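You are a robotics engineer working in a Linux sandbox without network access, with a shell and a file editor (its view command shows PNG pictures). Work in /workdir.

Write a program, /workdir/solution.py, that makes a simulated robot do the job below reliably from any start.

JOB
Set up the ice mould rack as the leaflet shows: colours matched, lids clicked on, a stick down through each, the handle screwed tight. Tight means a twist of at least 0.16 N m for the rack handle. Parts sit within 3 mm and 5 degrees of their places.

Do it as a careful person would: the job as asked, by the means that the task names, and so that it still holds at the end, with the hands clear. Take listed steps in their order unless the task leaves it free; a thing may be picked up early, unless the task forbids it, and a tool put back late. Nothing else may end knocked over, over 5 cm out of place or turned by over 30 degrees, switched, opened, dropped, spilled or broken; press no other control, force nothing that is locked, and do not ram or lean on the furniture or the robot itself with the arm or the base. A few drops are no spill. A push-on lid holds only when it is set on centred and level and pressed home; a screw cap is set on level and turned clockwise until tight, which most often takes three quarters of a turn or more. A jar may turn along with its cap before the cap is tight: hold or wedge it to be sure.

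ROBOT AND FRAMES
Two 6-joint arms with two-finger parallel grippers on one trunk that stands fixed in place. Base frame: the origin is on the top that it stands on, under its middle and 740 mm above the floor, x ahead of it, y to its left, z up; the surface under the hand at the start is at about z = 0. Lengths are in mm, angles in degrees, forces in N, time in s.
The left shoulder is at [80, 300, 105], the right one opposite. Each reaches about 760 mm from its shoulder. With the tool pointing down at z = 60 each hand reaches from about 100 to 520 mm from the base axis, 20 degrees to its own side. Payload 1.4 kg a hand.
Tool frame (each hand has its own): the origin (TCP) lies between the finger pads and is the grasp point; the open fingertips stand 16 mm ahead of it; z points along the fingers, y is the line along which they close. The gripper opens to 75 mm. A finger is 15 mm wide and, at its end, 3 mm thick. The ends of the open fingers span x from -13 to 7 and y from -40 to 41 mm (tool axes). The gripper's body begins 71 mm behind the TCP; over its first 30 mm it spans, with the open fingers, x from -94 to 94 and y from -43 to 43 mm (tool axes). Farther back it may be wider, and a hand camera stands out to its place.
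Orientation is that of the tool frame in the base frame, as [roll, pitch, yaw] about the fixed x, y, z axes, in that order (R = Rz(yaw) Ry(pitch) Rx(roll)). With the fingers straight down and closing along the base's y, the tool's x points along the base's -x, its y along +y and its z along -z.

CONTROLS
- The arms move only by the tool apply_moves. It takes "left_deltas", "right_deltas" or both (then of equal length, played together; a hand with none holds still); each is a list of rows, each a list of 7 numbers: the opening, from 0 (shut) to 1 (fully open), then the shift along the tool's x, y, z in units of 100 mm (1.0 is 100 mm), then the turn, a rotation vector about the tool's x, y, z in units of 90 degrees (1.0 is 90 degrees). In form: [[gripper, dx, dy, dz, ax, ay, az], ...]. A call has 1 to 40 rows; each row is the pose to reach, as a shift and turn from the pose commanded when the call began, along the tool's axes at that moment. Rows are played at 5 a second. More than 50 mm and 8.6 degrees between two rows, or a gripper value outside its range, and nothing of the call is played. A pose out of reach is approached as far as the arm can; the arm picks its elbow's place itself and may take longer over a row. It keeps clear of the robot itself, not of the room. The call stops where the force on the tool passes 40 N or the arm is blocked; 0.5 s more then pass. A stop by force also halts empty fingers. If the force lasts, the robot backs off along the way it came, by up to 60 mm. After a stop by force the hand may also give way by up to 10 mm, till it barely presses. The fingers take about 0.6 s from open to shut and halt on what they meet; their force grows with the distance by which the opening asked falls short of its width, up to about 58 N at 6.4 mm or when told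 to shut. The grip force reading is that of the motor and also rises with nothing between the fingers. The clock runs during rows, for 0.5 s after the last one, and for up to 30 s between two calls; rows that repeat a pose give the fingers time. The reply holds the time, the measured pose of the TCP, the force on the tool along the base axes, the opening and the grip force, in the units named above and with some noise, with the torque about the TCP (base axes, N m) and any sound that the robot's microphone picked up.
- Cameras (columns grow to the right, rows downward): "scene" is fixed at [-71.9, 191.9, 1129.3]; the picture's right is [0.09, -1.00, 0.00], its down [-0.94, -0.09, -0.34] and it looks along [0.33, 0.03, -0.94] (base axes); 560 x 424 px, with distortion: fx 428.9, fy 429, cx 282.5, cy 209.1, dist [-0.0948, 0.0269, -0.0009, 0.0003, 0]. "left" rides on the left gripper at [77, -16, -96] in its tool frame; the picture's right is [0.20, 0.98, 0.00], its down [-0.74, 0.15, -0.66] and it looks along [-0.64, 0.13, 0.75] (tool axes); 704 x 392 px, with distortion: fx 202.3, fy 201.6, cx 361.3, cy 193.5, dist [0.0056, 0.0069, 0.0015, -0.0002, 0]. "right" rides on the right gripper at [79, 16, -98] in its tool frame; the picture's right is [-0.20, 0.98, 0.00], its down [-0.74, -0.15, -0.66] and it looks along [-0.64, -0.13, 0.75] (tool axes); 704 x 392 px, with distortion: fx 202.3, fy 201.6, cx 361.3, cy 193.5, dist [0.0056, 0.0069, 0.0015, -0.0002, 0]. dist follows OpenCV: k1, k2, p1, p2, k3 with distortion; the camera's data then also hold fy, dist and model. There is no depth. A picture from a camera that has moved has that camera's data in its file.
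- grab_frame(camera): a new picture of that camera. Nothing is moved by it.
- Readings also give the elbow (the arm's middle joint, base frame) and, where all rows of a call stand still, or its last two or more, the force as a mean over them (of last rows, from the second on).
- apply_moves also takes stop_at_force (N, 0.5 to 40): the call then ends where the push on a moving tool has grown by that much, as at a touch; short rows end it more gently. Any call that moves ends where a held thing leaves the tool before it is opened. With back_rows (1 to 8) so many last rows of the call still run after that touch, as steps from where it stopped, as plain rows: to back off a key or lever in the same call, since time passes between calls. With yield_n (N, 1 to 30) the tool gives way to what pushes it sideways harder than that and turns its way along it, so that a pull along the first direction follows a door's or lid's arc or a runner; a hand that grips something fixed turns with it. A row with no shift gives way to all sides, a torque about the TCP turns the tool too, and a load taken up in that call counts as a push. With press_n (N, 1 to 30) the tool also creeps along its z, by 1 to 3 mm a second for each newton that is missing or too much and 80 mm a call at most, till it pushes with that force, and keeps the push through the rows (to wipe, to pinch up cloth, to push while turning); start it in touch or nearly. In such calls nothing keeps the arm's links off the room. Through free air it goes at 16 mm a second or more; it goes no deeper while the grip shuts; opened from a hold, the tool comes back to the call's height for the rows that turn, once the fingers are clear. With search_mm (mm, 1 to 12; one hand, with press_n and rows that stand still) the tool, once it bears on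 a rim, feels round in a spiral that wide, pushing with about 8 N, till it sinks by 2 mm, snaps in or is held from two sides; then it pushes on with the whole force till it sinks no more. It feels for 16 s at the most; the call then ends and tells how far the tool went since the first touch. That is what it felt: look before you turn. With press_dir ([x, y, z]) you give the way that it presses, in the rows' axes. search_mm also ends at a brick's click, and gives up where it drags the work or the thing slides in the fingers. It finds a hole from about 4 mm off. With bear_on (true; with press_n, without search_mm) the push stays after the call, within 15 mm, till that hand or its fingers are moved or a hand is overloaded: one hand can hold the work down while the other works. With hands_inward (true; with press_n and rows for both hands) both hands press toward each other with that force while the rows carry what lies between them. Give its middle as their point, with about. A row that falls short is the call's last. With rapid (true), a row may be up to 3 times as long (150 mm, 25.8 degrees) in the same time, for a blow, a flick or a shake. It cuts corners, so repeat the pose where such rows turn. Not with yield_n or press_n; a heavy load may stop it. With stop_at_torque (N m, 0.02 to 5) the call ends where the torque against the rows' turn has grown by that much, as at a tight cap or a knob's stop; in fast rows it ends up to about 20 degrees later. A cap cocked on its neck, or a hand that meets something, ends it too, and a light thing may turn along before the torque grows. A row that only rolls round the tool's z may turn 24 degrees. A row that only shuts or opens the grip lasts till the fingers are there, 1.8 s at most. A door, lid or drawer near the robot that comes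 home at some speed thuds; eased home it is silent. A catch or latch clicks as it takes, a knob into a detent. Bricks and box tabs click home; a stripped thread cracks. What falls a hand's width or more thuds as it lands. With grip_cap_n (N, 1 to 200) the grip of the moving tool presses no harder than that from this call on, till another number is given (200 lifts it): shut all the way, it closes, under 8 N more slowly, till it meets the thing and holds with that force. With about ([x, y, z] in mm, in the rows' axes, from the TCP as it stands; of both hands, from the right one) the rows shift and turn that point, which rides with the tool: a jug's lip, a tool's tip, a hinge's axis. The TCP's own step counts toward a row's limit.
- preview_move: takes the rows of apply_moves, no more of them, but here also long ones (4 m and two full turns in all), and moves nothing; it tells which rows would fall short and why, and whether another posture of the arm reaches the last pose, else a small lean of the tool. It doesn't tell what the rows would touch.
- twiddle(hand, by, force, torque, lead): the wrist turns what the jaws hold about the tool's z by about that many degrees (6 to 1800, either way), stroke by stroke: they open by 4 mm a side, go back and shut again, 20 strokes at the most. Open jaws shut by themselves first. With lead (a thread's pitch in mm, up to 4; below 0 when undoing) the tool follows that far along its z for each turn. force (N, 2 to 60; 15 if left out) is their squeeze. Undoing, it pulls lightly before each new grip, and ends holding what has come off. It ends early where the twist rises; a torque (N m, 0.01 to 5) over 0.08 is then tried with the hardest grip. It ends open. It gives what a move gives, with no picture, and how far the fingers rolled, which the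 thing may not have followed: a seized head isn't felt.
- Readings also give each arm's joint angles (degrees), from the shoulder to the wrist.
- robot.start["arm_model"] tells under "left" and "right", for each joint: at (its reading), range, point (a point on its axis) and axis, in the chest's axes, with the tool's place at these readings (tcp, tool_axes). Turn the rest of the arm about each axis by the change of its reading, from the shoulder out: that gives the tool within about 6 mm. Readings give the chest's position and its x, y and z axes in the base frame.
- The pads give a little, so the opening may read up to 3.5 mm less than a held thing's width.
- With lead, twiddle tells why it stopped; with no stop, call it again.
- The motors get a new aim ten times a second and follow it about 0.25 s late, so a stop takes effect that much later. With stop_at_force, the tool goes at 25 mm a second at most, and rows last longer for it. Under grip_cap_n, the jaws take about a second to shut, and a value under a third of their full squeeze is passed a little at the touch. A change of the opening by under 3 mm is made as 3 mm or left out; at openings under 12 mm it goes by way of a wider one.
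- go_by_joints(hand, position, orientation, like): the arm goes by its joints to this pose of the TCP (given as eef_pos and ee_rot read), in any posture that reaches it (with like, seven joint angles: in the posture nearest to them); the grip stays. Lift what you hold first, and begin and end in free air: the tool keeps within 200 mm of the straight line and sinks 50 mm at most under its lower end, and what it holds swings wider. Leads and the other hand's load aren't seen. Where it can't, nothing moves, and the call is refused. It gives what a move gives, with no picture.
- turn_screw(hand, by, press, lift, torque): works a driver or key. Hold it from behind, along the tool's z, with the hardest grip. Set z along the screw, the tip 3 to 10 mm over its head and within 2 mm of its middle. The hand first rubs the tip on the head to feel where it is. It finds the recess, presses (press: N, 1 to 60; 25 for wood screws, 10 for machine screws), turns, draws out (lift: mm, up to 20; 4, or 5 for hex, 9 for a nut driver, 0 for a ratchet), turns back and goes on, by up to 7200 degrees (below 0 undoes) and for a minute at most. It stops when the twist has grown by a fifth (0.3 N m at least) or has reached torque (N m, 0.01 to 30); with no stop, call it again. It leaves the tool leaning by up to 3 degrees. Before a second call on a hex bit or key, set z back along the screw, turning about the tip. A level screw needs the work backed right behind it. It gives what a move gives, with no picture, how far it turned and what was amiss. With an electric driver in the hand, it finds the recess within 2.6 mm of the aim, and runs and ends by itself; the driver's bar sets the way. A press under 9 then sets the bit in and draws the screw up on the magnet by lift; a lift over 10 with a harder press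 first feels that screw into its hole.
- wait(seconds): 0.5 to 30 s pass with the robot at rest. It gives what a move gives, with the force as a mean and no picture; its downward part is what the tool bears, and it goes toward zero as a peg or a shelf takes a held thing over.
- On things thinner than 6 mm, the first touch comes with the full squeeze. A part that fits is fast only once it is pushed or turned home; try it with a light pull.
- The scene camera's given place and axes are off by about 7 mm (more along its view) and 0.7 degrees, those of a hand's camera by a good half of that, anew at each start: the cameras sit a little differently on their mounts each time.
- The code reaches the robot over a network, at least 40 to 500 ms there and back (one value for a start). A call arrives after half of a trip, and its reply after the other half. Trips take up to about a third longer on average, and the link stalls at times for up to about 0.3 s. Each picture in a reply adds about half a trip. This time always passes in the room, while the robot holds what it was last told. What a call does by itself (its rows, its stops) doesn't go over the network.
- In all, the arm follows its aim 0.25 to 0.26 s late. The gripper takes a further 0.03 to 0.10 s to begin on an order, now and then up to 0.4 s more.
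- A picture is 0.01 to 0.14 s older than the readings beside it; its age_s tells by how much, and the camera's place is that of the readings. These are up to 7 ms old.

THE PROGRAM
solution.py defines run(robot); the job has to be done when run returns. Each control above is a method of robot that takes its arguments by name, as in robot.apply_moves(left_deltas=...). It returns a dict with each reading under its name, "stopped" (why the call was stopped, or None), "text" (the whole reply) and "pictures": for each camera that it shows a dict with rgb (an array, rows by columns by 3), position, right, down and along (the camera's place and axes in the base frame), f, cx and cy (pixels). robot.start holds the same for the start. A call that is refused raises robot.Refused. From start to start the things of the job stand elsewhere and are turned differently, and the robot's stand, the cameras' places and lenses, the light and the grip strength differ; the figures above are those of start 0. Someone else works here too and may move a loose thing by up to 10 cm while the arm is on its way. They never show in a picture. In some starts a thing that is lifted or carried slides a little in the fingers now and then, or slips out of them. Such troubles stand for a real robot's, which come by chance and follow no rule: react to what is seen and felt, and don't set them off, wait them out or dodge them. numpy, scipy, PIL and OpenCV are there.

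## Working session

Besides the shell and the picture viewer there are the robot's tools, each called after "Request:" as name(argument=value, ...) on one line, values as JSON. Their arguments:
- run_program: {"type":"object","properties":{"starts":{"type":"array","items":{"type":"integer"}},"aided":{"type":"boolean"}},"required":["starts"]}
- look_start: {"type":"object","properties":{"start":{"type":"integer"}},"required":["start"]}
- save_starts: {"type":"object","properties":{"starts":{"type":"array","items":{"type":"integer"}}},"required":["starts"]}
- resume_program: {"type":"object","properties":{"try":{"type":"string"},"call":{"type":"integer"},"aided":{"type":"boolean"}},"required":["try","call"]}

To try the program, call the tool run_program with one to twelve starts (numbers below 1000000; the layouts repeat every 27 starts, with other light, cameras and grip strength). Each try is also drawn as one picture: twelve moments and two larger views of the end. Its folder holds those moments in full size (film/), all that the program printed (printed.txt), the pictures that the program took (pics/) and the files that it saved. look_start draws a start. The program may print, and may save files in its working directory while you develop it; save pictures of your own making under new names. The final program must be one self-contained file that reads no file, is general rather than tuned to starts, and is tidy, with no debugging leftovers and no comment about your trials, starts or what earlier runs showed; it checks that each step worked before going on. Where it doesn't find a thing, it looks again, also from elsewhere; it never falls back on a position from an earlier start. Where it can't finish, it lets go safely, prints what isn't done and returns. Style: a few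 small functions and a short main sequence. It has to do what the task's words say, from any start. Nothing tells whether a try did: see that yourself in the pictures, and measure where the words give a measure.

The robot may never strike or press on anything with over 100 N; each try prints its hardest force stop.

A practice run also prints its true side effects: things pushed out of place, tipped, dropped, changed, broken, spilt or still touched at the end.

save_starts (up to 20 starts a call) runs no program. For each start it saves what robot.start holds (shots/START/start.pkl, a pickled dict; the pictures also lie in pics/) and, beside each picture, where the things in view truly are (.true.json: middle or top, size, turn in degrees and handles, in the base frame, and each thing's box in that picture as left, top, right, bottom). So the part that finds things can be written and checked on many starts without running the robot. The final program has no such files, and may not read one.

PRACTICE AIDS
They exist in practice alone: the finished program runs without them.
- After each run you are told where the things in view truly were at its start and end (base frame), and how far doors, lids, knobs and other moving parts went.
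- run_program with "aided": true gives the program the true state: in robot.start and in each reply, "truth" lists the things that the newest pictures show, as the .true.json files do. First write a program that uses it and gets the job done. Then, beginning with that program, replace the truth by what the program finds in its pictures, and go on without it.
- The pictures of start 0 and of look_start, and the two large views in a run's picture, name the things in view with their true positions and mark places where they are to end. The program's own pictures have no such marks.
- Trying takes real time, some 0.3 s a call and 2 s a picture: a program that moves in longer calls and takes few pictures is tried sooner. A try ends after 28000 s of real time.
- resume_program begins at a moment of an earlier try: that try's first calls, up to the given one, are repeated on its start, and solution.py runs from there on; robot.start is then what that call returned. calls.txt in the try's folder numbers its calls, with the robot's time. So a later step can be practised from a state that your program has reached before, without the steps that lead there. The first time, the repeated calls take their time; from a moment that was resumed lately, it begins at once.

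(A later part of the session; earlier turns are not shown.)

```bash
cd /workdir/dev/src; cat g_find.py h_table.py k_scene.py l_survey.py
```

```text
# ---------------------------------------------------------------- finding things

def search_rack(view, tops):
    """The likeliest rack pose in a picture and its score; tops is the height of what each hole holds, or 0."""
    cell = 4
    radius = np.hypot(*np.mgrid[-11:12, -11:12]) * cell
    table = grid(range(20, 620, cell), range(-420, 580, cell), [0])[:, :, 0]
    above = {z: view.at(table + (z or Rack.centre) * Z) for z in {0, *tops}}
    bare = np.array([(0, 38, 0), (0, -38, 0), (0, 105, 0), (0, -105, 0), (74, 38, 0), (74, -38, 0), (-74, 38, 0), (-74, -38, 0)])

    def match(z, colour):
        inside, around = (radius <= 27, radius > 33) if z else ((radius >= 22) & (radius <= 32), radius > 38)
        found = np.float32(np.nan_to_num(view.tint(above[z], colour) if z else hue(above[z], colour)))
        return cv2.GaussianBlur(cv2.filter2D(found, -1, inside / inside.sum() - around / around.sum()), (0, 0), 1)

    maps = [match(z, colour) for z, colour in zip(tops, Rack.hole_colours)]
    maps += [cv2.GaussianBlur(np.nan_to_num(2 * greyness(above[0]) - 1), (0, 0), 1.5)] * len(bare)
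    best = (-9, None)
    for yaw in range(-45, 46, 3):
        steps = np.round(apply(level_pose(0, 0, yaw), np.r_[Rack.holes, bare])[:, :2] / cell).astype(int)
        each = np.array([np.roll(found, -step, (0, 1)) for found, step in zip(maps, steps)])
        score = each[:6].mean(0) + np.maximum(each[0:6:2], each[1:6:2]).min(0) + 0.4 * each[6:].mean(0)
        at = np.unravel_index(score.argmax(), score.shape)
        best = max(best, (score[at], level_pose(*table[at][:2], yaw)), key=lambda found: found[0])
    return best


def sight_rack(view, place, slop):
    """The empty rack's pose as one picture shows it when the camera's aim may be off by slop degrees, or None."""
    probes = np.array([Rack.holes[:, None] + circle(radius, n=20) for radius in (27, 34, 18)]).reshape(-1, 3)
    for step, count in ((1.2, int(slop / 1.2)), (0.4, 2)):
        turns = [rot([a * step, b * step, 0]) for a in range(-count, count + 1) for b in range(-count, count + 1)]
        places = view.camera @ pose(turns) @ inv(view.camera) @ place
        seen = view.at(apply(places, probes)).reshape(len(places), 3, 3, -1, 3)
        place = places[(sum(np.nansum(hue(seen[:, :, colour], colour), -1) for colour in range(3)) @ [1, -0.5, -0.5]).argmax()]
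    rack = Rack(place)
    rack.refit([view], [20, 20, 20, 5, 5, 5], (6, 5, 4, 3, 2, 2))
    marks = rack.marks(view, rack.place, 2)[0]
    marks = marks[abs(misses(view, marks, rack.place)) < 0.8]
    return rack.place if len(marks) > 130 and len(np.unique(np.round(marks[:, 1] / 76))) == 3 else None


def search_holder(views, slots):
    """The likeliest pose of the holder that has sticks at these slots: pale strips that stand out from what is behind them."""
    cell = 3
    table = grid(range(150, 560, cell), range(-500, 500, cell), [0])[:, :, 0]
    votes, seen = np.zeros((2, *table.shape[:2]))
    for view in views:
        near = np.linalg.norm(table - view.eye, axis=-1) < 520
        aside = 9 * unit(np.cross(table[near] - view.eye, Z))
        for z in (75, 95, 112):
            middle, *flanks = (view.at(table[near] + z * Z + side * aside) for side in (0, -1, 1))
            contrast = np.min([np.linalg.norm(middle - flank, axis=-1) for flank in flanks], 0)
            votes[near] += np.nan_to_num(view.tint(middle, PALE) * ramp(contrast, 10, 40))
            seen[near] += np.isfinite(contrast)
    votes = cv2.GaussianBlur(votes / (seen + 6), (0, 0), 0.7)
    best = (-1, None)
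    for yaw in range(50, 131):
        steps = np.round(np.outer(slots, spin(Z, yaw)[:2, 0]) / cell).astype(int)
        score = sum(np.roll(votes, -step, (0, 1)) for step in steps) * (1 - abs(yaw - 90) / 1000)
        at = np.unravel_index(score.argmax(), score.shape)
        best = max(best, (score[at], level_pose(*table[at][:2], yaw, BOARD)), key=lambda found: found[0])
    return best[1]


def blobs(view, colour):
    """Patches as big as a part of this colour (for steel, as the handle's knob): middle, spot on the table, and share of wood round each."""
    rgb = view.colours()
    mask = np.uint8(view.tint(rgb, colour) > 0.5)
    if colour == STEEL:
        mask = cv2.morphologyEx(mask * (brightness(rgb) < 0.6 * np.nanmedian(brightness(rgb))), cv2.MORPH_CLOSE, np.ones((5, 5)))
        mask = cv2.morphologyEx(mask, cv2.MORPH_OPEN, np.ones((5, 5)))
    _, _, stats, centres = cv2.connectedComponentsWithStats(mask, connectivity=4)
    low, high = (250, 4000) if colour == STEEL else (400, 12000)
    for centre, (_, _, width, height, area) in zip(centres[1:], stats[1:]):
        spot = view.on_level(centre, 25) if area > 50 else 9999 * X
        if -120 < spot[0] < 660 and abs(spot[1]) < 820 and low < area / view.scale(spot) ** 2 < high:
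            around = view.woodiness(view.colours(centre + circle(0.6, n=24)[:, :2] * (width + 8, height + 8)))
            yield centre, spot, np.nansum(around) / max(np.isfinite(around).sum(), 8)


def guesses(view, colour, centre, floor):
    """The parts and poses that might explain a blob, on a floor of this height."""
    if colour == STEEL:
        knob = view.on_level(centre, floor + 15)
        handles = [Handle.lying(STEEL, knob, yaw, 88) for yaw in range(0, 360, 3)]
        return [handles[np.nan_to_num(Handle.rod_scores(view, np.array([handle.place for handle in handles]))).argmax()]]
    poses = [(Lid, 12, 0, 0), (Mould, 37, 0, 0)] + [(Mould, 21, yaw, 85) for yaw in range(0, 360, 30)]
    poses += [(Mould, 32, yaw, 55) for yaw in range(0, 360, 60)]
    return [kind.lying(colour, view.on_level(centre, floor + z), yaw, tilt) for kind, z, yaw, tilt in poses]


def nearest_views(views, point, count):
    showing = [view for view in views if np.isfinite(view.at(point + circle(22, n=6))[:, 0]).sum() >= 4]
    return sorted(showing, key=lambda view: np.linalg.norm(view.eye - point))[:count]


def explain(views, view, parts, others):
    """Those of the guesses that look best in one picture, fitted to the nearest ones, each with its score."""
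    ranked = sorted(((part.colouring(view) or 0, n) for n, part in enumerate(parts)), reverse=True)
    for part in [parts[n] for rank, (colouring, n) in enumerate(ranked) if colouring > 0.3 and (rank < 2 or parts[n].tilt < 1)]:
        near, part.others = nearest_views(views, part.middle, 4), others
        if np.median([part.colouring(other) or 0 for other in near + [view]]) > 0.15:
            part.refit(near)
            yield part.likeness(near) or 0, part


def find_parts(views, colours, others, wanted):
    """The moulds, lids and handles of these colours that the pictures show on the table at wanted spots, the surest first."""
    found = []
    for colour in colours:
        seen = [(view, centre, spot) for view in views for centre, spot, wood in blobs(view, colour) if wood > 0.25 and wanted(spot)]
        for view, centre, spot in sorted(seen, key=lambda blob: np.linalg.norm(blob[0].eye - blob[2])):
            sure = [part.middle for score, part in found if part.colour == colour and score > 0.7]
            if not any(np.linalg.norm(view.project(point) - centre) < 22 * view.scale(spot) for point in sure):
                found += explain(views, view, guesses(view, colour, centre, BOARD / 2), others)
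    kept = []
    for score, part in sorted(found, key=lambda one: -one[0]):
        if score > 0.3 and 2 < part.middle[2] < 55 and all(np.linalg.norm((part.middle - other.middle)[:2]) > 38 for other in kept):
            part.score = score
            kept.append(part)
    return kept


class Table:
    """A map of the table: where its wood is bare, where boards lie, and how high the rest is."""

    CELL, CORNER, SIZE, LEVELS = 10, np.array([-150, -850, 4]), (90, 175), 8

    def __init__(self, views):
        self.points = self.CORNER + self.CELL * grid(*map(range, (*self.SIZE, self.LEVELS)))
        wood, seen = np.zeros((2, *self.points.shape[:-1]))
        pale = np.zeros(self.SIZE)
        for view in views:
            near = np.linalg.norm(self.points[:, :, 0] - view.eye, axis=-1) < 600
            rgb = view.at(self.points[near])
            woody = view.woodiness(rgb)
            wood[near] += woody > 0.5
            seen[near] += np.isfinite(woody)
            pale[near] += view.tint(rgb[:, 0], PALE) > 0.5
        self.seen = seen[..., 0] > 0
        self.taken = np.cumprod((wood < 2) & (wood < 0.3 * seen), -1) > 0
        self.bare = self.seen & ~self.taken[..., 0]
        self.board = ndimage.median_filter(pale > 0.5 * wood[..., 0], 3)
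        self.field = None

    def share_bare(self, points):
        cells = (points - self.CORNER)[..., :2] / self.CELL
        return ndimage.map_coordinates(np.float32(self.bare), np.moveaxis(cells, -1, 0), order=1).mean(-1)

    def flat(self, points):
        """Whether the table is bare and of one height under these points."""
        cells = tuple(np.round((points - self.CORNER)[:, :2] / self.CELL).astype(int).T)
        return self.bare[cells].all() and len(set(self.board[cells])) == 1

    def leaflet(self, views, rack):
        """The leaflet as a solid. It is white at its sides, and leans back from a straight foot that faces the rack from behind it."""
        front, behind = (grid(depths, range(-165, 166, 15), [0]).reshape(-1, 3) for depths in ((-25, -8), (8, 25, 45)))
        feet = pose(spin(Z, np.arange(-20, 21, 2))[:, None], rack[:3, 3] + grid(range(110, 380, 5), range(-160, 161, 20), [0]).reshape(-1, 3))
        score = self.share_bare(apply(feet, front)) - self.share_bare(apply(feet, behind))
        sheet = feet[np.unravel_index(score.argmax(), score.shape)] @ pose(spin(Y, 13))
        across = np.arange(-350, 351, 5)
        grey = np.concatenate([greyness(view.at(apply(sheet, grid([0], across, (20, 45, 70))[0]))) for view in views], 1)
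        grey = np.nansum(grey, 1) / (np.isfinite(grey).sum(1) + 1)
        middle = max(range(-110, 111, 5), key=lambda middle: grey @ np.interp(abs(across - middle), [170, 190, 205, 215, 240], [0.2, 1, 1, -1, 0]))
        return sheet @ shift(8, middle, 0), (8, 213, 0, 0, 0, 330)

    def forget(self, known):
        """Leaves out of the clutter what stands at or near these obstacles."""
        self.taken[known.distance(self.points[:, :, 1], 40) < 32] = False
        clutter = self.taken & self.taken[..., 1:2]
        self.field = (ndimage.distance_transform_edt(~np.pad(clutter, ((0, 0), (0, 0), (0, 9)))) - 0.5) * self.CELL

    def distance(self, points):
        """How far each point is from the clutter."""
        cells = np.clip(np.round((points - self.CORNER) / self.CELL), 0, np.array(self.field.shape) - 1).astype(int)
        return self.field[cells[..., 0], cells[..., 1], cells[..., 2]]

    def spots(self, known, radius):
        """Flat bare spots this wide that are clear of the known obstacles, the roomiest first and well apart."""
        room = np.maximum(*(ndimage.distance_transform_edt(self.bare & (self.board == board)) for board in (True, False))) * self.CELL
        room = np.minimum(room, known.distance(self.points[:, :, 1], 90) - 15)
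        chosen = []
        for cell in sorted(map(tuple, np.argwhere(room > radius)), key=lambda cell: -room[cell]):
            spot = np.r_[self.points[cell][0, :2], BOARD * self.board[cell]]
            if all(np.linalg.norm(spot - other) > 55 for other in chosen):
                chosen.append(spot)
        return chosen


# ---------------------------------------------------------------- the scene

JOB = {Mould: 6, Lid: 6, Stick: 6, Handle: 1}
SURE = 0.55
TIGHT = 0.42  # the twist as read, in N m, that leaves the handle well over its 0.16 N m in spite of the joints' friction
UNSEEN = [(shift(0, 0, 0), (900, 1200, 0, 0, 0, 126)), (shift(600, 0, 0), (110, 1200, 0, 0, 0, 400))]


class Scene:
    """What is known of the arms and of the things on the table."""

    def __init__(self, robot):
        self.arms = [Arm(robot, "left"), Arm(robot, "right")]
        self.workers = []  # the arms whose errors are known
        self.fixed, self.things = MAST + UNSEEN, []
        self.table = self.rack = self.holder = None
        self.doubted = []  # the places of the parts that have been looked for again

    def other(self, arm):
        return self.arms[arm is self.arms[0]]

    def nearest_arm(self, point):
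        return min(self.workers, key=lambda arm: np.linalg.norm(point - arm.base))

    def loose(self, kinds=tuple(JOB)):
        return [thing for thing in self.things if isinstance(thing, kinds) and thing.hole is None]

    def seated(self, kind=Thing):
        return {thing.hole: thing for thing in self.things if isinstance(thing, kind) and thing.hole is not None}

    def due(self):
        """The kind of part that the leaflet asks for next, or None."""
        return next((kind for kind, count in JOB.items() if len(self.seated(kind)) < count), None)

    def free_holes(self, part):
        return [hole for hole in part.holes() if hole not in self.seated(type(part))]

    def solids(self, *without):
        return self.fixed + [solid for thing in self.things if thing not in without for solid in thing.solids()]

    def obstacles(self, arm, *without):
        """What this arm has to keep clear of while the other one rests."""
        return Obstacles(self.solids(arm.held, *without) + self.other(arm).solids(), self.table)

    def park(self, arm):
        if abs(arm.q - arm.rest).max() > 3:
            arm.travel(arm.tool_at(arm.rest), self.obstacles(arm))

    def go(self, arm, T):
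        self.park(self.other(arm))
        arm.travel(T, self.obstacles(arm))

    def look_at(self, arm, point, R, distance=85):
        self.go(arm, viewpoint(arm, point, R, self.obstacles(arm), distance))
        return arm.look()

    def views_from(self, arm, tools):
        """Pictures from those of these tool poses that can be reached."""
        views = []
        for T in tools:
            with suppress(Trouble):
                self.go(arm, T)
                views.append(arm.look())
        return views

    def look_round(self, arm, point):
        """Pictures of a point's surroundings from high above, with the hand turned three ways."""
        if not arm.held:
            arm.fingers(0, 10)
        views = []
        for roll in (-80, 0, 80):
            with suppress(Trouble):
                views.append(self.look_at(arm, np.r_[point[:2], 40], leaning(heading(point - arm.base), 12, roll), 150))
        return views

    def examine(self, thing, views, *options):
        """Fits a thing to these pictures, and tells how well it matches them."""
        thing.others = Obstacles(self.solids(thing))
        before = thing.place
        thing.refit(views, *options)
        if thing is self.rack:
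            thing.place, after = before, thing.place
            self.move_rack(after)
        return thing.likeness(views) or 0

    def move_rack(self, place):
        for part in self.things:
            if part.hole is not None:
                part.place = place @ inv(self.rack.place) @ part.place
        self.rack.place = place

    def update_parts(self, views, colours, near=None):
        """Replaces the loose parts of these colours by those that the pictures show, everywhere or near one point."""
        def within(point):
            return near is None or np.linalg.norm((point - near)[:2]) < 150
        self.things = [thing for thing in self.things if not (thing.colour in colours and thing.hole is None and within(thing.middle))]
        known = Obstacles(self.solids())
        racked = Obstacles(self.rack.solids())
        self.things += find_parts(views, colours, known, lambda spot: within(spot) and racked.distance(spot, 9) > 0)
        self.table.forget(Obstacles(MAST + [solid for thing in self.things if thing.score > SURE for solid in thing.solids()]))

    def update_sticks(self, views):
        """Finds the holder, and the sticks that are left in it."""
        left = self.loose(Stick)
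        slots = [apply(inv(self.holder.place), stick.middle)[0] for stick in left] if self.holder else Holder.slots
        self.things = [thing for thing in self.things if thing not in (self.holder, *left)]
        self.holder = Holder(search_holder(views, slots), PALE)
        self.things += [self.holder] + [Stick(self.holder.place @ shift(slot * X), PALE) for slot in slots]


# ---------------------------------------------------------------- the first look round

def sweep(scene, arm, offset=0.0):
    """Pictures of all the table that this arm reaches."""
    arm.fingers(0, 10)
    azimuths = offset + (np.linspace(-75, 100, 6) if arm.hand == "left" else np.linspace(-40, 60, 4))
    return scene.views_from(arm, [arm.over(a, 230, 172, 5) for a in azimuths] + [arm.over(a, 300, 176, 9, 100) for a in azimuths[::-1]])


def poses_facing(arm, point, obstacles, count, seed):
    """Tool poses, as unlike as can be, from which the hand's camera sees a point well."""
    dice, n = np.random.default_rng(seed), 4000
    R = leaning(heading(point - arm.base) + dice.uniform(-25, 25, n), dice.uniform(0, 40, n), dice.uniform(-105, 105, n), dice.uniform(-25, 25, n))
    distance = dice.uniform(190, 460, n)
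    seen_at = arm.mount()[:3, 3] + distance[:, None] * unit(np.c_[dice.uniform(-0.4, -0.15, n), dice.uniform(-0.3, 0.3, n), np.ones(n)])
    tools = pose(R, point - (R @ seen_at[..., None])[..., 0])
    q = arm.joints_for(tools)
    good = np.flatnonzero(slack(q) > 4)[:700]
    good = good[arm.room(q[good], obstacles, arm.width) > 15]
    good = good[distance[good] < distance[good].min(initial=999) + 90]
    spread, chosen = q[good] / (15, 25, 25, 15, 15, 40), [0]
    for _ in range(min(count, len(good))):
        chosen.append(np.linalg.norm(spread[:, None] - spread[chosen], axis=-1).min(1).argmax())
    return [tools[n] for n in sorted(good[chosen[1:]], key=lambda n: q[n, 5])]


def fit_arm(arm, sightings, rack, rack_spread):
    """The arm's errors and the rack's pose for which all sightings show one level rack, and each one's miss in mm."""
    corners = box((-70, -100, Rack.centre), (70, 100, Rack.centre))[::2]
    seen = [apply(inv(view.camera) @ place, corners) for view, place in sightings]
    q = np.array([view.q for view, _ in sightings])

    def residuals(x):
        cameras = arm.tool_at(q, x[:-3]) @ arm.mount(x[:-3])
        return (apply(inv(cameras) @ rack @ level_pose(*x[-3:]), corners) - seen).ravel()
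    spread, x = np.r_[arm.SPREAD, rack_spread], np.r_[arm.errors, 0, 0, 0]
    for scale in (20, 4, 1):
        x = solve(residuals, spread, scale, x)
    return x[:-3], rack @ level_pose(*x[-3:]), np.linalg.norm(residuals(x).reshape(len(q), -1, 3), axis=-1).mean(1)


def adjust(arm, views, rack, known):
    """Sets the arm's errors from pictures of the empty rack, which is about here, and may be at a known pose. Gives its pose, or None."""
    for slop in (9, 2):
        sightings = [(view, place) for view in views if (place := sight_rack(view, rack, slop)) is not None]
        if len(sightings) < 5:
            return None
        errors, rack, off = fit_arm(arm, sightings, rack, [40, 40, 8])
        if np.sort(off)[-2] > 4:
            return None
        if known is not None and abs(gap(rack, known) / (14, 14, 1, 1, 1, 3)).max() < 1:
            errors, rack, _ = fit_arm(arm, sightings, known, [0.01] * 3)
        arm.errors = errors
        for view in views:
            view.place()
    return rack if sightings[-1][0] in views[-2:] else None


def calibrate(scene, arm, views, known):
    """Finds the arm's errors from pictures of the empty rack, which are added to the views. Gives the rack's pose, or None."""
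    for attempt in range(4):
        rack = max((search_rack(view, [0] * 6) for view in views[-8 if attempt else 0:]), key=lambda found: found[0])[1]
        rack = known if known is not None and not attempt else rack
        fresh = scene.views_from(arm, poses_facing(arm, apply(rack, Rack.centre * Z), scene.obstacles(arm), 8, attempt))
        views += fresh
        if (rack := adjust(arm, fresh, rack, known)) is not None:
            return rack
    return None


def survey(scene):
    """Calibrates the arms on the rack, and finds the things and the free room on the table."""
    for arm in scene.arms:
        arm.straight(shift(arm.tool[:3, 3] + (-10, 0, 45)) @ pose(leaning(arm.q[0], 12)))
    views, rack = [], None
    for arm in scene.arms:
        own = sweep(scene, arm)
        if (found := calibrate(scene, arm, own, rack)) is not None:
            views, rack = views + own, found
            scene.workers.append(arm)
    if rack is None:
        raise Trouble("the rack was not found")
    for view in views:
        view.place()
    scene.rack, scene.table = Rack(rack), Table(views)
    scene.fixed, scene.things = MAST + [scene.table.leaflet(views, rack)], [scene.rack]
    scene.update_sticks(views)
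    scene.update_parts(views, (PURPLE, ORANGE, GREEN, STEEL))
```

```bash
cd /workdir/dev/src; cat m_ways.py; cat ../x_dev.py ../e20.py ../e18.py
```

```text
# ---------------------------------------------------------------- what to take next, and where to put it

STOP = 5.0  # the cost of setting a part down on its way


def pull(scene, part):
    """The shift that draws a lying handle out from under the rack's top plate; none for other parts."""
    if not isinstance(part, Handle) or part.tilt < 45:
        return np.zeros(3)
    shifts = np.outer(range(0, 120, 5), unit(part.place[:3, 2] * (1, 1, 0)))
    room = Obstacles(scene.rack.solids()).clearance(moved_balls(pose(p=shifts + 20 * Z) @ part.place, part.balls))
    return shifts[np.argmax(room > 4)] * (room[0] < -6)


def reach(scene, arm, part, place, rise, grasps=None):
    """For each grasp of a part at this place, its cost and its best tool pose."""
    moves = np.outer((0, 0.5, 1), rise * Z)
    if place is part.place and (out := pull(scene, part)).any():
        moves = np.r_[moves, moves + out]
    return accesses(arm, grasps or part.grasps, place, moves, scene.obstacles(arm, part), part.failures)


def grasp_costs(scene, part, places):
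    """The costs of each grasp by each arm for a part at each of these places."""
    return np.array([[reach(scene, arm, part, place, part.rises[0])[0] for arm in scene.workers] for place in places])


def homes(scene, part, holes):
    return [scene.rack.seat_for(part, hole, part.release) for hole in holes]


def home_costs(scene, part, holes):
    return np.array([[reach(scene, arm, part, place, part.rises[1], part.home_grasps)[0] for arm in scene.workers] for place in homes(scene, part, holes)])


def free_spots(scene, part, radius):
    spots = scene.table.spots(Obstacles(scene.solids(part) + [solid for arm in scene.arms for solid in arm.solids()[3:5]]), radius)
    return [spot for spot in spots if 190 < np.linalg.norm((spot - scene.nearest_arm(spot).base)[:2]) < 480]


def stops(scene, part):
    """Places on the table where a part can be set down for another grip, and the cost of getting it home from each."""
    places = [place for spot in free_spots(scene, part, 42)[:14] for place in part.rests(spot, heading(spot - scene.nearest_arm(spot).base))]
    around = Obstacles(scene.solids(part), scene.table)
    places = [place for place in places if around.clearance(moved_balls(up(20) @ place, part.balls)) > 8
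              and scene.table.flat(apply(place, np.outer(np.linspace(-10, part.height + 10, 9), Z)))]
    if not places:
        return [], np.zeros((0, len(scene.workers), len(part.grasps))), np.zeros(0)
    costs = grasp_costs(scene, part, places)
    home = onward = home_costs(scene, part, scene.free_holes(part)).min(0)
    for _ in range(2):
        rest = STOP + (costs + onward).min((1, 2))
        onward = np.minimum(home, (costs + rest[:, None, None]).min(0))
    return places, costs, rest


def choose(scene, parts):
    """The part to take next, with the arm, the grasp and the hole for it. Holes that will be hard to get at later come first."""
    holes, kind = sorted({hole for part in parts for hole in scene.free_holes(part)}), type(parts[0])
    seats = [kind(scene.rack.seat_for(parts[0], hole, kind.seat)) for hole in holes]
    later = copy(scene)
    later.things = [thing for thing in scene.things if thing not in parts] + seats
    take, take_later = (np.array([grasp_costs(one, part, [part.place])[0] for part in parts]) for one in (scene, later))
    home, home_later = (np.array([home_costs(one, seat, [hole])[0] for seat, hole in zip(seats, holes)]) for one in (scene, later))
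    loss = np.minimum(home_later, home + 6).clip(0, 99) - home.clip(0, 99)
    unfit = np.array([[0 if hole in part.holes() else np.inf for hole in holes] for part in parts])[..., None, None]
    ways = []
    for n, m in zip(*linear_sum_assignment(np.minimum((take_later[:, None] + home + loss / 2 + unfit).min((2, 3)), 30))):
        total = take[n] + home[m] + unfit[n, m]
        arm, grasp = np.unravel_index(total.argmin(), total.shape)
        if np.isfinite(total.min()) and kind is scene.due():
            wait = take[n, arm, grasp] - take_later[n, arm, grasp] - loss[m, arm, grasp] - 0.2 * home[m, arm, grasp]
            ways.append((wait + 0.3 * take[n, arm, grasp] - 2 * parts[n].checked, n, arm, grasp, holes[m]))
    for n in np.argsort(take.min((1, 2))):
        if not ways:
            _, costs, rest = stops(scene, parts[n])
            total = take[n] + (costs + rest[:, None, None]).min(0, initial=np.inf)
            ways += [(0, n, *np.unravel_index(total.argmin(), total.shape), None)] * int(np.isfinite(total.min()))
    if not ways:
        return None
    _, n, arm, grasp, hole = min(ways)
    return parts[n], scene.workers[arm], parts[n].grasps[grasp], hole


def lean_of(grip):
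    return np.degrees(np.arctan2(grip[0, 2], -grip[2, 2]))


def from_above(grip):
    """Whether the handle is so held that it can be screwed on, with its socket in the camera's view."""
    return -40 < lean_of(grip) < -4


def destination(scene, arm, wanted, home=True):
    """Where the held part is to go: a hole, the wanted one if it can, or None; its pose there; and the tool's."""
    part = arm.held
    holes = scene.free_holes(part) if home and type(part) is scene.due() and (type(part) is not Handle or from_above(arm.grip)) else []
    grasp = [Grasp(inv(arm.grip), part.grasps[0].turns, arm.width, arm.width + 16)]
    ways = [(*reach(scene, arm, part, place, part.rises[1], grasp), 3 * (hole != wanted), hole) for hole, place in zip(holes, homes(scene, part, holes))]
    if not any(np.isfinite(way[0]) for way in ways):
        places, _, rest = stops(scene, part)
        ways += [(*reach(scene, arm, part, place, part.rises[0], grasp), min(more, 99), None) for place, more in zip(places, rest)]
    cost, tools, _, hole = min(ways, key=lambda way: way[0] + way[2], default=[np.inf] * 4)
    if not np.isfinite(cost):
        raise Trouble(f"the {part} cannot be put anywhere with this grip")
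    return hole, tools[0]


# ---- development hooks
import pickle, time, os, traceback, io
OUT = open('out.txt', 'w')
np.set_printoptions(precision=1, suppress=True, linewidth=220)
VIEWS = []
CALLS = [0]; T0 = time.time(); CLOCK = [0]
def log(*a): print(f'[{CALLS[0]} {CLOCK[0]:.0f} {time.process_time():.0f}]', *[f'{x:.2f}' if isinstance(x, (float, np.floating)) else x for x in a], file=OUT, flush=True)
class Spy:
    def __init__(s, robot): s.robot = robot; s.start = robot.start; s.Refused = robot.Refused
    def __getattr__(s, name):
        f = getattr(s.robot, name)
        def call(**kw):
            o = f(**kw); CALLS[0] += 1; CLOCK[0] = o.get('clock', CLOCK[0])
            extra = [l for l in o['text'].split('\n') if l and not l.startswith(('left_', 'right_', 'clock', 'chest')) and 'joints allow' not in l]
            if name != 'grab_frame' and (extra or o.get('stopped')): log('   >>', name, o.get('stopped'), ' | '.join(extra)[:400])
            return o
        return call
_look = Arm.look
def look(self):
    v = _look(self); v.call = CALLS[0]
    e = dict(hand=self.hand, call=CALLS[0], q=v.q, width=v.width, focal=v.focal, centre=v.centre, dist=v.dist, errors=self.errors.copy(),
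             held=None if self.held is None else (type(self.held).__name__, self.held.colour, self.grip.copy()))
    with open('views.pkl', 'ab') as f: pickle.dump(e, f)
    return v
Arm.look = look
CLASSES = dict(Arm=Arm, Scene=Scene, Table=Table, Mould=Mould, Lid=Lid, Stick=Stick, Handle=Handle, Rack=Rack, Holder=Holder, Obstacles=Obstacles)
class Saver(pickle.Pickler):
    def persistent_id(s, o):
        if isinstance(o, Spy): return 'robot'
        if isinstance(o, type) and o.__name__ in CLASSES: return o.__name__
def checkpoint(scene):
    for t in scene.things: t.others = None
    tb = scene.table; keep = tb.points, tb.field, [a.reply for a in scene.arms], [a.wood for a in scene.arms]; tb.points = tb.field = None
    for a in scene.arms: a.reply = None; a.wood = a.wood[-2000:]
    with open(f'cp{CALLS[0]}.pkl', 'wb') as f: Saver(f, 2).dump(scene)
    tb.points, tb.field = keep[:2]
    for a, r, w in zip(scene.arms, *keep[2:]): a.reply = r; a.wood = w
def restore(robot, run, call):
    class Loader(pickle.Unpickler):
        def persistent_load(s, k): return robot if k == 'robot' else CLASSES[k]
    scene = Loader(open(f'/workdir/runs/{run}/cp{call}.pkl', 'rb')).load(); tb = scene.table
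    tb.points = tb.CORNER + tb.CELL * grid(*map(range, (*tb.SIZE, tb.LEVELS))); tb.forget(Obstacles(MAST)); CALLS[0] = call
    if robot:
        for a in scene.arms: a.read(robot.start)
    return scene
def brief(scene):
    for a in scene.workers: log(a.hand, a.errors)
    log('rack', scene.rack.place[:2, 3], heading(scene.rack.place[:3, 0]), 'holder', scene.holder.place[:2, 3], heading(scene.holder.place[:3, 0]))
    log(' | '.join(f'{p} {p.middle.round().astype(int)} t{p.tilt:.0f} {p.score:.2f}' for p in scene.loose((Mould, Lid, Handle))))
def run(robot):
    scene = Scene(Spy(robot))
    try:
        survey(scene); brief(scene); log('leaflet', apply(inv(scene.rack.place), scene.fixed[-1][0][:3, 3]))
        assemble(scene); checkpoint(scene); retire(scene)
        log('ALL DONE' if scene.due() is None else 'GAVE UP')
    except Exception: log(traceback.format_exc())
    checkpoint(scene)
def run(robot):
    robot = Spy(robot); scene = restore(robot, '019_start8', 78); scene.doubted = []
    try:
        for k in (Mould, Lid, Stick): del JOB[k]
        assemble(scene); checkpoint(scene); retire(scene)
        log('ALL DONE' if scene.due() is None else 'GAVE UP')
    except Exception: log(traceback.format_exc())
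    checkpoint(scene)
```

```bash
cd /workdir/dev/src; cat n_job.py
```

```text
# ---------------------------------------------------------------- taking a part

def relocate(scene, arm, part, views):
    """Looks all round the place where a loose part was."""
    views = views + scene.look_round(arm, part.middle)
    if isinstance(part, Stick):
        scene.update_sticks(views)
    else:
        scene.update_parts(views, [part.colour], part.middle)
    log('relocated', ' | '.join(f'{p} {p.middle.round().astype(int)} t{p.tilt:.0f} {p.score:.2f}' for p in scene.loose() if p.colour == part.colour))


def watch(scene, arm, view):
    """Makes sure that the loose parts near by are still where they were."""
    for part in scene.loose((Mould, Lid, Handle)):
        if part.score > SURE and np.linalg.norm((part.middle - view.tool[:3, 3])[:2]) < 220 and part is not arm.held and not part.checked:
            part.others = Obstacles(scene.solids(part))
            colouring = part.colouring(view)
            if colouring is not None and colouring < 0.1 and all(np.linalg.norm(part.middle - spot) > 20 for spot in scene.doubted):
                scene.doubted.append(part.middle)
                log('gone', part, part.middle, colouring)
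                relocate(scene, arm, part, [view])
                raise Trouble(f"the {part} seemed to be gone")


def check(scene, arm, part, R=None):
    """Looks at a loose part from near by, and all round it if it is not as expected."""
    if R is None or isinstance(part, Stick):
        R = leaning(heading(part.middle - arm.base), 10)
    view = scene.look_at(arm, apply(part.place, part.focus * Z), R)
    part.score = scene.examine(part, [view])
    log('check', part, part.middle, part.tilt, part.score)
    if part.score <= 0.5:
        return relocate(scene, arm, part, [view])
    part.checked = True
    part.orient(view)
    scene.table.forget(Obstacles(part.solids()))
    watch(scene, arm, view)


def pick(scene, arm, part, grasp):
    """Takes a part and lifts it."""
    tool = reach(scene, arm, part, part.place, part.rises[0], [grasp])[1][0]
    grip, part.checked, arm.opening = inv(tool) @ part.place, False, grasp.opening
    part.failures.append(tool)
    scene.go(arm, up(part.rises[0]) @ tool)
    old = part.place
    score = scene.examine(part, [arm.look()], np.minimum(part.freedom(), [4, 4, 1.5, 1.5, 1.5, 4]), (5, 3, 2))
    log('hover', part, gap(old, part.place), score)
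    if score < 0.25:
        raise Trouble(f"the {part} is not where it was")
    tool, out = part.place @ inv(grip), pull(scene, part)
    arm.straight(up(8) @ tool)
    arm.settle(up(8) @ tool)
    arm.straight(up(-2 * isinstance(part, Lid)) @ tool, free=False)
    arm.fingers(0, part.squeeze)
    log('shut', arm.width, grasp.width, gap(arm.tool, tool), arm.force)
    if abs(arm.width - grasp.width + 1) > 3.5 or arm.width < 0.6:
        arm.fingers(grasp.opening)
        arm.straight(up(part.rises[0]) @ arm.tool)
        raise Trouble(f"the {part} was not caught")
    arm.held, arm.grip = part, nudged(np.eye(4), gap(arm.tool, tool) * (1, 0, not isinstance(part, Lid), 0, 1, 0)) @ grip
    part.failures.pop()
    if out.any():
        arm.straight(shift(out + 3 * Z) @ tool, free=False)
    arm.straight(shift(out + part.rises[0] * Z) @ tool)


def feel_grip(scene, arm, view):
    """Corrects where the held part sits in the fingers."""
    old = arm.grip
    score = scene.examine(arm.held, [view], [3, 0.7, 0.4 if isinstance(arm.held, Handle) else 2, 1, 3, 1], (8, 5, 3, 2), view.tool)
    arm.grip = inv(view.tool) @ arm.held.place
    log('in hand', gap(np.eye(4), arm.grip @ inv(old)), score)


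def let_go(arm, place):
    part, arm.held = arm.held, None
    part.place, part.oriented = place, False
    arm.push((0, 0, 0), 0)
    arm.fingers(min(arm.width + 17, 75))
    with suppress(Trouble):
        arm.straight(up(part.rises[0]) @ arm.tool)


def touch_down(scene, arm, tool):
    """Brings the held part down on the table, after a look at the spot."""
    part = arm.held
    watch(scene, arm, scene.look_at(arm, (tool @ arm.grip)[:3, 3], tool[:3, :3], 150))
    scene.go(arm, up(part.rises[0]) @ tool)
    arm.straight(up(-2) @ tool, free=False, mm=7)
    log('touch down', part, (tool @ arm.grip)[:3, 3], gap(arm.tool, tool), arm.force)


def swings(scene, arm, share):
    """Ways to swing the fingers round the knob of the handle while it stands on the table, as tool poses at these shares of the way."""
    knob, lean = apply(arm.grip, KNOB * Z), lean_of(arm.grip)
    leans = lean + 1.15 * (-22 - lean) * share
    grips = pinch(KNOB, 0, leans) @ shift(-knob)
    spots = np.reshape([spot for spot in free_spots(scene, arm.held, 25) if not spot[2] and spot[0] > 20], (-1, 1, 1, 1, 3))
    tilts = np.outer((0, 8, 16), 1 - share)
    return (pose(spin(Z, ANY_WAY)[:, None, None] @ spin(Y, tilts), spots) @ grips).reshape(-1, len(share), 4, 4)


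def swing(scene, arm):
    """Stands the handle on the table, and swings the loosened fingers round its knob till they hold it from above."""
    part, knob = arm.held, apply(arm.grip, KNOB * Z)
    tools = swings(scene, arm, np.linspace(0, 1, 9))
    q = arm.joints_for(np.concatenate([tools, up(25) @ tools[:, ::8]], 1))
    tools, q = (column[slack(q).min(1) > 4] for column in (tools, q))
    if not len(tools):
        return
    cost = 6 * ramp(arm.room(q[:, :9:4], scene.obstacles(arm), arm.width).min(1), 20, 4) + abs(q[:, 0, 4:]).sum(1) / 60 + ramp(q[:, 0, 2], 70, 20)
    cost += 1 - ((tools[:, 0] @ arm.grip)[:, 2, 2] - 0.96) / 0.04
    if cost.min() >= 6:
        return
    tools, q = tools[cost.argmin()], q[cost.argmin(), :9]
    log('swing', lean_of(arm.grip), (tools[0] @ arm.grip)[:3, 3], tilt_of(tools[0] @ arm.grip), q[0], cost.min())
    touch_down(scene, arm, tools[0])
    arm.fingers(0, 13)
    log('stands', apply(arm.tool, arm.grip[:3, 3]), arm.force)
    arm.send(along([arm.aim] + [arm.loaded(one, knob, 5) for one in q], 12, 3))
    arm.fingers(0, part.squeeze)
    standing, arm.grip = arm.tool, inv(tools[-1]) @ tools[0] @ arm.grip
    log('swung', apply(arm.tool, knob) - apply(tools[-1], knob), arm.force, arm.width)
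    arm.straight(up(25) @ arm.tool)
    view = arm.look()
    x, lean = grid(np.arange(-12, 12.1, 1), np.arange(-50, 10, 0.7)).reshape(-1, 2).T
    places = standing @ shift(np.outer(x, X) + knob) @ inv(pinch(KNOB, 0, lean))
    places[:, 2, 3] = 7 * np.hypot(places[:, 0, 2], places[:, 1, 2])
    part.place = view.tool @ shift(knob * (1, 1, 0.5)) @ inv(pinch(KNOB, 0, -22))
    part.search(view, view.tool @ inv(standing) @ places)
    arm.grip = inv(view.tool) @ part.place
    log('found', lean_of(arm.grip), apply(arm.grip, 105 * Z), arm.grip[:3, 3], part.agreement(view))
    feel_grip(scene, arm, view)


# ---------------------------------------------------------------- putting a part in the rack

def track_rack(scene, arm, view):
    """Corrects where the rack is, and looks round for it if it is not there."""
    old = scene.rack.place
    score = scene.examine(scene.rack, [view])
    log('rack', gap(old, scene.rack.place), score)
    if score < 0.3:
        tops = [80 * (hole in scene.seated(Lid)) or 74 * (hole in scene.seated(Mould)) for hole in range(6)]
        views = scene.look_round(arm, scene.rack.middle)
        scene.move_rack(max((search_rack(view, tops) for view in views), key=lambda found: found[0])[1])
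        scene.examine(scene.rack, views)
        raise Trouble("the rack has been moved")


def aim_at(scene, arm, hole, tool):
    """Brings the held part over a hole, looks at what takes it, and gives the tool's pose for the part's release there."""
    part = arm.held
    scene.go(arm, up(part.rises[1]) @ tool)
    view = arm.look()
    turned = scene.rack.place[:3, :3].T @ (tool @ arm.grip)[:3, :3]
    old = scene.rack.place
    score = scene.examine(scene.rack, [view], [3, 3, 1, 0.01, 0.01, 0.7], (4, 3, 2))
    log('rack near', gap(old, scene.rack.place), score, 'held', part.agreement(view))
    goal = pose(scene.rack.place[:3, :3] @ turned, scene.rack.seat_for(part, hole, part.release)[:3, 3])
    if isinstance(part, (Lid, Stick)):
        under = scene.seated(Mould if isinstance(part, Lid) else Lid)[hole]
        old = under.place
        score = scene.examine(under, [view], [1.5, 1.5, 0.5, 0.3, 0.3, 0.01], (3, 2))
        log('under', gap(old, under.place)[:3], apply(under.place, under.height * Z)[:2] - goal[:2, 3], score)
        goal[:2, 3] = apply(under.place, under.height * Z)[:2]
    return goal @ inv(arm.grip)


def lower(arm, tool, start, end):
    """Lines the held part up so high over its release, lowers it to another height, and tells how far it stays above that."""
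    foot = arm.grip[:3, 3]
    arm.straight(up(start) @ tool)
    arm.settle(up(start) @ tool, foot)
    first = apply(arm.tool, foot) - apply(tool, foot)
    arm.straight(up(end) @ tool, free=False, mm=7)
    log('lowered', first, apply(arm.tool, foot) - apply(tool, foot), arm.force)
    return apply(arm.tool, foot)[2] - apply(tool, foot)[2] - end


def put_mould(scene, arm, tool):
    return lower(arm, tool, 48, 0) < 6


def put_lid(scene, arm, tool):
    """Sets a lid on its mould and presses it till it clicks."""
    foot, arm.heard = arm.grip[:3, 3], ""
    if lower(arm, tool, 11, -2) < 5.5:
        for newtons in range(8, 39, 6):
            if "snap" in arm.heard or arm.force[2] > 33:
                break
            arm.push(foot, newtons)
            log('press', newtons, apply(arm.tool, foot) - apply(tool, foot), arm.force)
    return "snap" in arm.heard


def put_stick(scene, arm, tool):
    """Feeds a stick into its slot, trying beside the first spot if the tip lands on the lid."""
    for aside in (0, 2.5, -2.5):
        aim = shift(aside * tool[:3, 1]) @ tool
        if lower(arm, aim, 32, 16) < 5:
            arm.straight(aim, free=False)
            log('fed', gap(arm.tool, aim), arm.force)
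            return np.linalg.norm(gap(arm.tool, aim)[:3]) < 8
    return False


def tighten(arm, tool):
    """Screws the handle down stroke by stroke, bearing on it so that the rack stays put. Tells whether it has got tight."""
    knob = apply(arm.grip, KNOB * Z)
    axis = shift(*apply(tool, knob)[:2], 0)
    q = arm.joints_for(axis @ pose(spin(Z, np.arange(180, -181, -2))) @ inv(axis) @ tool)
    free = np.r_[(slack(q[:-1]) > 2) & (abs(np.diff(q, axis=0)).max(1) < 12) & (arm.own_room(np.nan_to_num(q[:-1]), 46) > 6), False]
    at = first = last = 90
    while free[last + 1] and last - at < 54:
        last += 1
    while first and free[first - 1] and last - first < 90:
        first -= 1
    log('strokes', first, last)
    turned = twist = 0
    while turned < 2500 and last - first > 12:
        while at < last:
            step = min(6 if twist < 0.17 else 1, last - at)
            at, turned = at + step, turned + 2 * step
            arm.send(along([arm.aim, arm.loaded(q[at] + np.clip(8 * (q[at] - arm.q), -arm.PLAY, arm.PLAY), knob, 8)], 25, 7))
            twist = arm.reply[arm.hand + "_ft_torque"][2]
            if twist > 0.17 or at == last:
                log('turn', turned, twist, rotvec(arm.tool[:3, :3] @ arm.tool_at(arm.aim)[:3, :3].T)[2], apply(arm.tool, knob) - apply(tool, knob), arm.force, arm.width)
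            if twist > TIGHT:
                return True
        arm.push(knob, 0)
        arm.fingers(46)
        at = last - (last - first) // 18 * 18 if last - first >= 18 else first
        arm.follow(q[at:last:3][::-1], free=False)
        arm.fingers(0, Handle.squeeze)
        if abs(arm.width - 31) > 3:
            break
    return False


def on_stud(scene, arm):
    """Whether a picture shows the held handle's socket over the stud."""
    view = arm.look()
    scene.examine(scene.rack, [view], [3, 3, 1, 0.01, 0.01, 0.7], (4, 3, 2))
    feel_grip(scene, arm, view)
    foot = apply(inv(scene.rack.place), arm.held.place[:3, 3])
    log('on stud', foot, arm.held.tilt)
    return np.linalg.norm(foot[:2]) < 6 and foot[2] < Handle.release + 3


def put_handle(scene, arm, tool):
    """Sets the handle's socket on the stud, trying beside the first spot if it lands on top, and screws it tight."""
    foot = arm.grip[:3, 3]
    for aside in (0, 3, -3):
        aim = shift(aside * unit(tool[:3, 0] * (1, 1, 0))) @ tool
        lower(arm, aim, 14, -2)
        arm.push(foot, 6)
        log('pushed', apply(arm.tool, foot) - apply(tool, foot), arm.force)
        if on_stud(scene, arm):
            return tighten(arm, up(apply(arm.tool, foot)[2] - apply(tool, foot)[2] - 1) @ tool)
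    return False


def deliver(scene, arm, wanted):
    """Puts the held part in the rack, or on the table for another grip."""
    part = arm.held
    if type(part) is scene.due() is Handle and arm.width > 20 and lean_of(arm.grip) < 30 and not from_above(arm.grip):
        if np.isfinite(home_costs(scene, part, [6])[0, scene.workers.index(arm), 0]):
            swing(scene, arm)
    hole, tool = destination(scene, arm, wanted)
    if hole is not None:
        view = scene.look_at(arm, (scene.rack.middle + scene.rack.seat_for(part, hole, 48)[:3, 3]) / 2, tool[:3, :3], 140)
        track_rack(scene, arm, view)
    else:
        view = arm.look()
    feel_grip(scene, arm, view)
    hole, tool = destination(scene, arm, hole)
    log('deliver', part, hole, arm.joints_for(tool))
    if hole is None:
        touch_down(scene, arm, tool)
        return let_go(arm, tool @ arm.grip)
    tool = aim_at(scene, arm, hole, tool)
    if not {Mould: put_mould, Lid: put_lid, Stick: put_stick, Handle: put_handle}[type(part)](scene, arm, tool):
        arm.straight(up(part.rises[1]) @ tool)
        raise Trouble(f"the {part} did not go in")
    let_go(arm, up(part.seat - part.release) @ tool @ arm.grip)
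    part.oriented = True
    part.hole = hole
    old = part.place
    score = scene.examine(part, [scene.look_at(arm, apply(part.place, part.height * Z), arm.tool[:3, :3])], [1.5, 1.5, 2, 1, 1, 0.01])
    log('PLACED', part, hole, gap(old, part.place), score)


# ---------------------------------------------------------------- the job

def look_again(scene):
    """Looks over all the table for the parts that are missing."""
    views = [view for arm in scene.workers for view in sweep(scene, arm, np.random.default_rng().uniform(-15, 15))]
    scene.update_parts(views, (PURPLE, ORANGE, GREEN, STEEL))


def advance(scene):
    """Takes one step toward having the parts that are due in the rack, after taking out a handle that lies in it."""
    wanted = [part for part in scene.loose(Handle) if pull(scene, part).any()] or [part for part in scene.loose(scene.due()) if scene.free_holes(part)]
    sure = [part for part in wanted if part.score > SURE or part.checked]
    doubtful = sorted((part for part in wanted if part not in sure), key=lambda part: -part.score)
    way = choose(scene, sure) if sure else None
    if way is None and doubtful:
        return check(scene, scene.nearest_arm(doubtful[0].middle), doubtful[0])
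    if way is None:
        look_again(scene)
        raise Trouble("no way " + ' '.join(f'{p} {p.middle}' for p in sure))
    part, arm, grasp, hole = way
    log('choose', part, part.middle, part.tilt, arm.hand, part.grasps.index(grasp), hole)
    if not part.checked:
        arm.opening = grasp.opening
        return check(scene, arm, part, reach(scene, arm, part, part.place, part.rises[0], [grasp])[1][0][:3, :3])
    pick(scene, arm, part, grasp)
    deliver(scene, arm, hole)


def recover(scene):
    """Makes sure of what the hands hold after something has gone wrong."""
    for arm in scene.workers:
        if arm.held:
            width = arm.width
            arm.fingers(0, arm.held.squeeze)
            log('recover', width, arm.width)
            if arm.width < 0.6:
                part, arm.held = arm.held, None
                scene.things.remove(part)
                spot = arm.tool[:3, 3]
                log('LOST', part, spot)
                scene.update_parts(scene.look_round(arm, spot), [part.colour], spot)


def assemble(scene):
    """Puts all the parts in the rack, in the leaflet's order."""
    troubles = 0
    for _ in range(200):
        if scene.due() is None or troubles > 4:
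            break
        checkpoint(scene)
        done = len([thing for thing in scene.things if thing.hole is not None])
        try:
            holding = [arm for arm in scene.workers if arm.held]
            deliver(scene, holding[0], None) if holding else advance(scene)
        except Trouble as trouble:
            log('TROUBLE', trouble)
            troubles += 1
            with suppress(Trouble):
                recover(scene)
        troubles *= done == len([thing for thing in scene.things if thing.hole is not None])


def retire(scene):
    """Leaves what a hand still holds on the table, takes the hands clear, and tells what is not done."""
    for arm in scene.workers:
        with suppress(Trouble):
            if arm.held:
                tool = destination(scene, arm, None, home=False)[1]
                touch_down(scene, arm, tool)
                let_go(arm, tool @ arm.grip)
        with suppress(Trouble):
            scene.park(arm)
    missing = [f"{count - len(scene.seated(kind))} x {kind.__name__.lower()}" for kind, count in JOB.items() if len(scene.seated(kind)) < count]
    print("Not done: " + ", ".join(missing) if missing else "The rack is set up.")
```

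```bash
cd /workdir/dev; for s in 108 109 110 111 112 113 114 115 116 117 118 119; do echo "== $s"; grep -E "TROUBLE" ../runs/026_start$s/out.txt | sed -E 's/^\[[^]]*\] TROUBLE //' | cut -c1-60 | sed -E 's/(purple|orange|green) //' | sort | uniq -c | sort -rn | head -6; done; ls ../runs/026_start108 | head -20
```

```text
== 108
      5 the lid did not go in
      2 the handle was not caught
      1 the stick is not where it was
      1 the lid is not where it was
      1 the arm did not get there
== 109
      4 the stick did not go in
      1 the stick is not where it was
      1 the lid did not go in
== 110
      3 no way 
      2 the lid did not go in
      1 the lid seemed to be gone
      1 no way lid [528.1 -32.2   4.3]
      1 no way lid [527.5 -32.6   4.3]
== 111
      1 the handle seemed to be gone
== 112
      5 there is no clear way
== 113
== 114
      1 the lid did not go in
== 115
      5 there is no clear way
== 116
      3 the lid did not go in
      1 no way 
== 117
      6 the lid did not go in
== 118
      3 the lid did not go in
      1 there is no clear way
      1 the handle seemed to be gone
      1 stopped in row 10 (left hand): the held thing left the tool;
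== 119
      7 the lid did not go in
      6 the stick did not go in
      1 the stick is not where it was
      1 the mould seemed to be gone
      1 stopped in row 20 (left hand): the held thing left the tool;
      1 stopped in row 18 (left hand): the held thing left the tool;
calls.txt
cp102.pkl
cp104.pkl
cp121.pkl
cp123.pkl
cp141.pkl
cp143.pkl
cp164.pkl
cp166.pkl
cp189.pkl
cp191.pkl
cp206.pkl
cp208.pkl
cp226.pkl
cp228.pkl
cp252.pkl
cp254.pkl
cp274.pkl
cp276.pkl
cp298.pkl
```

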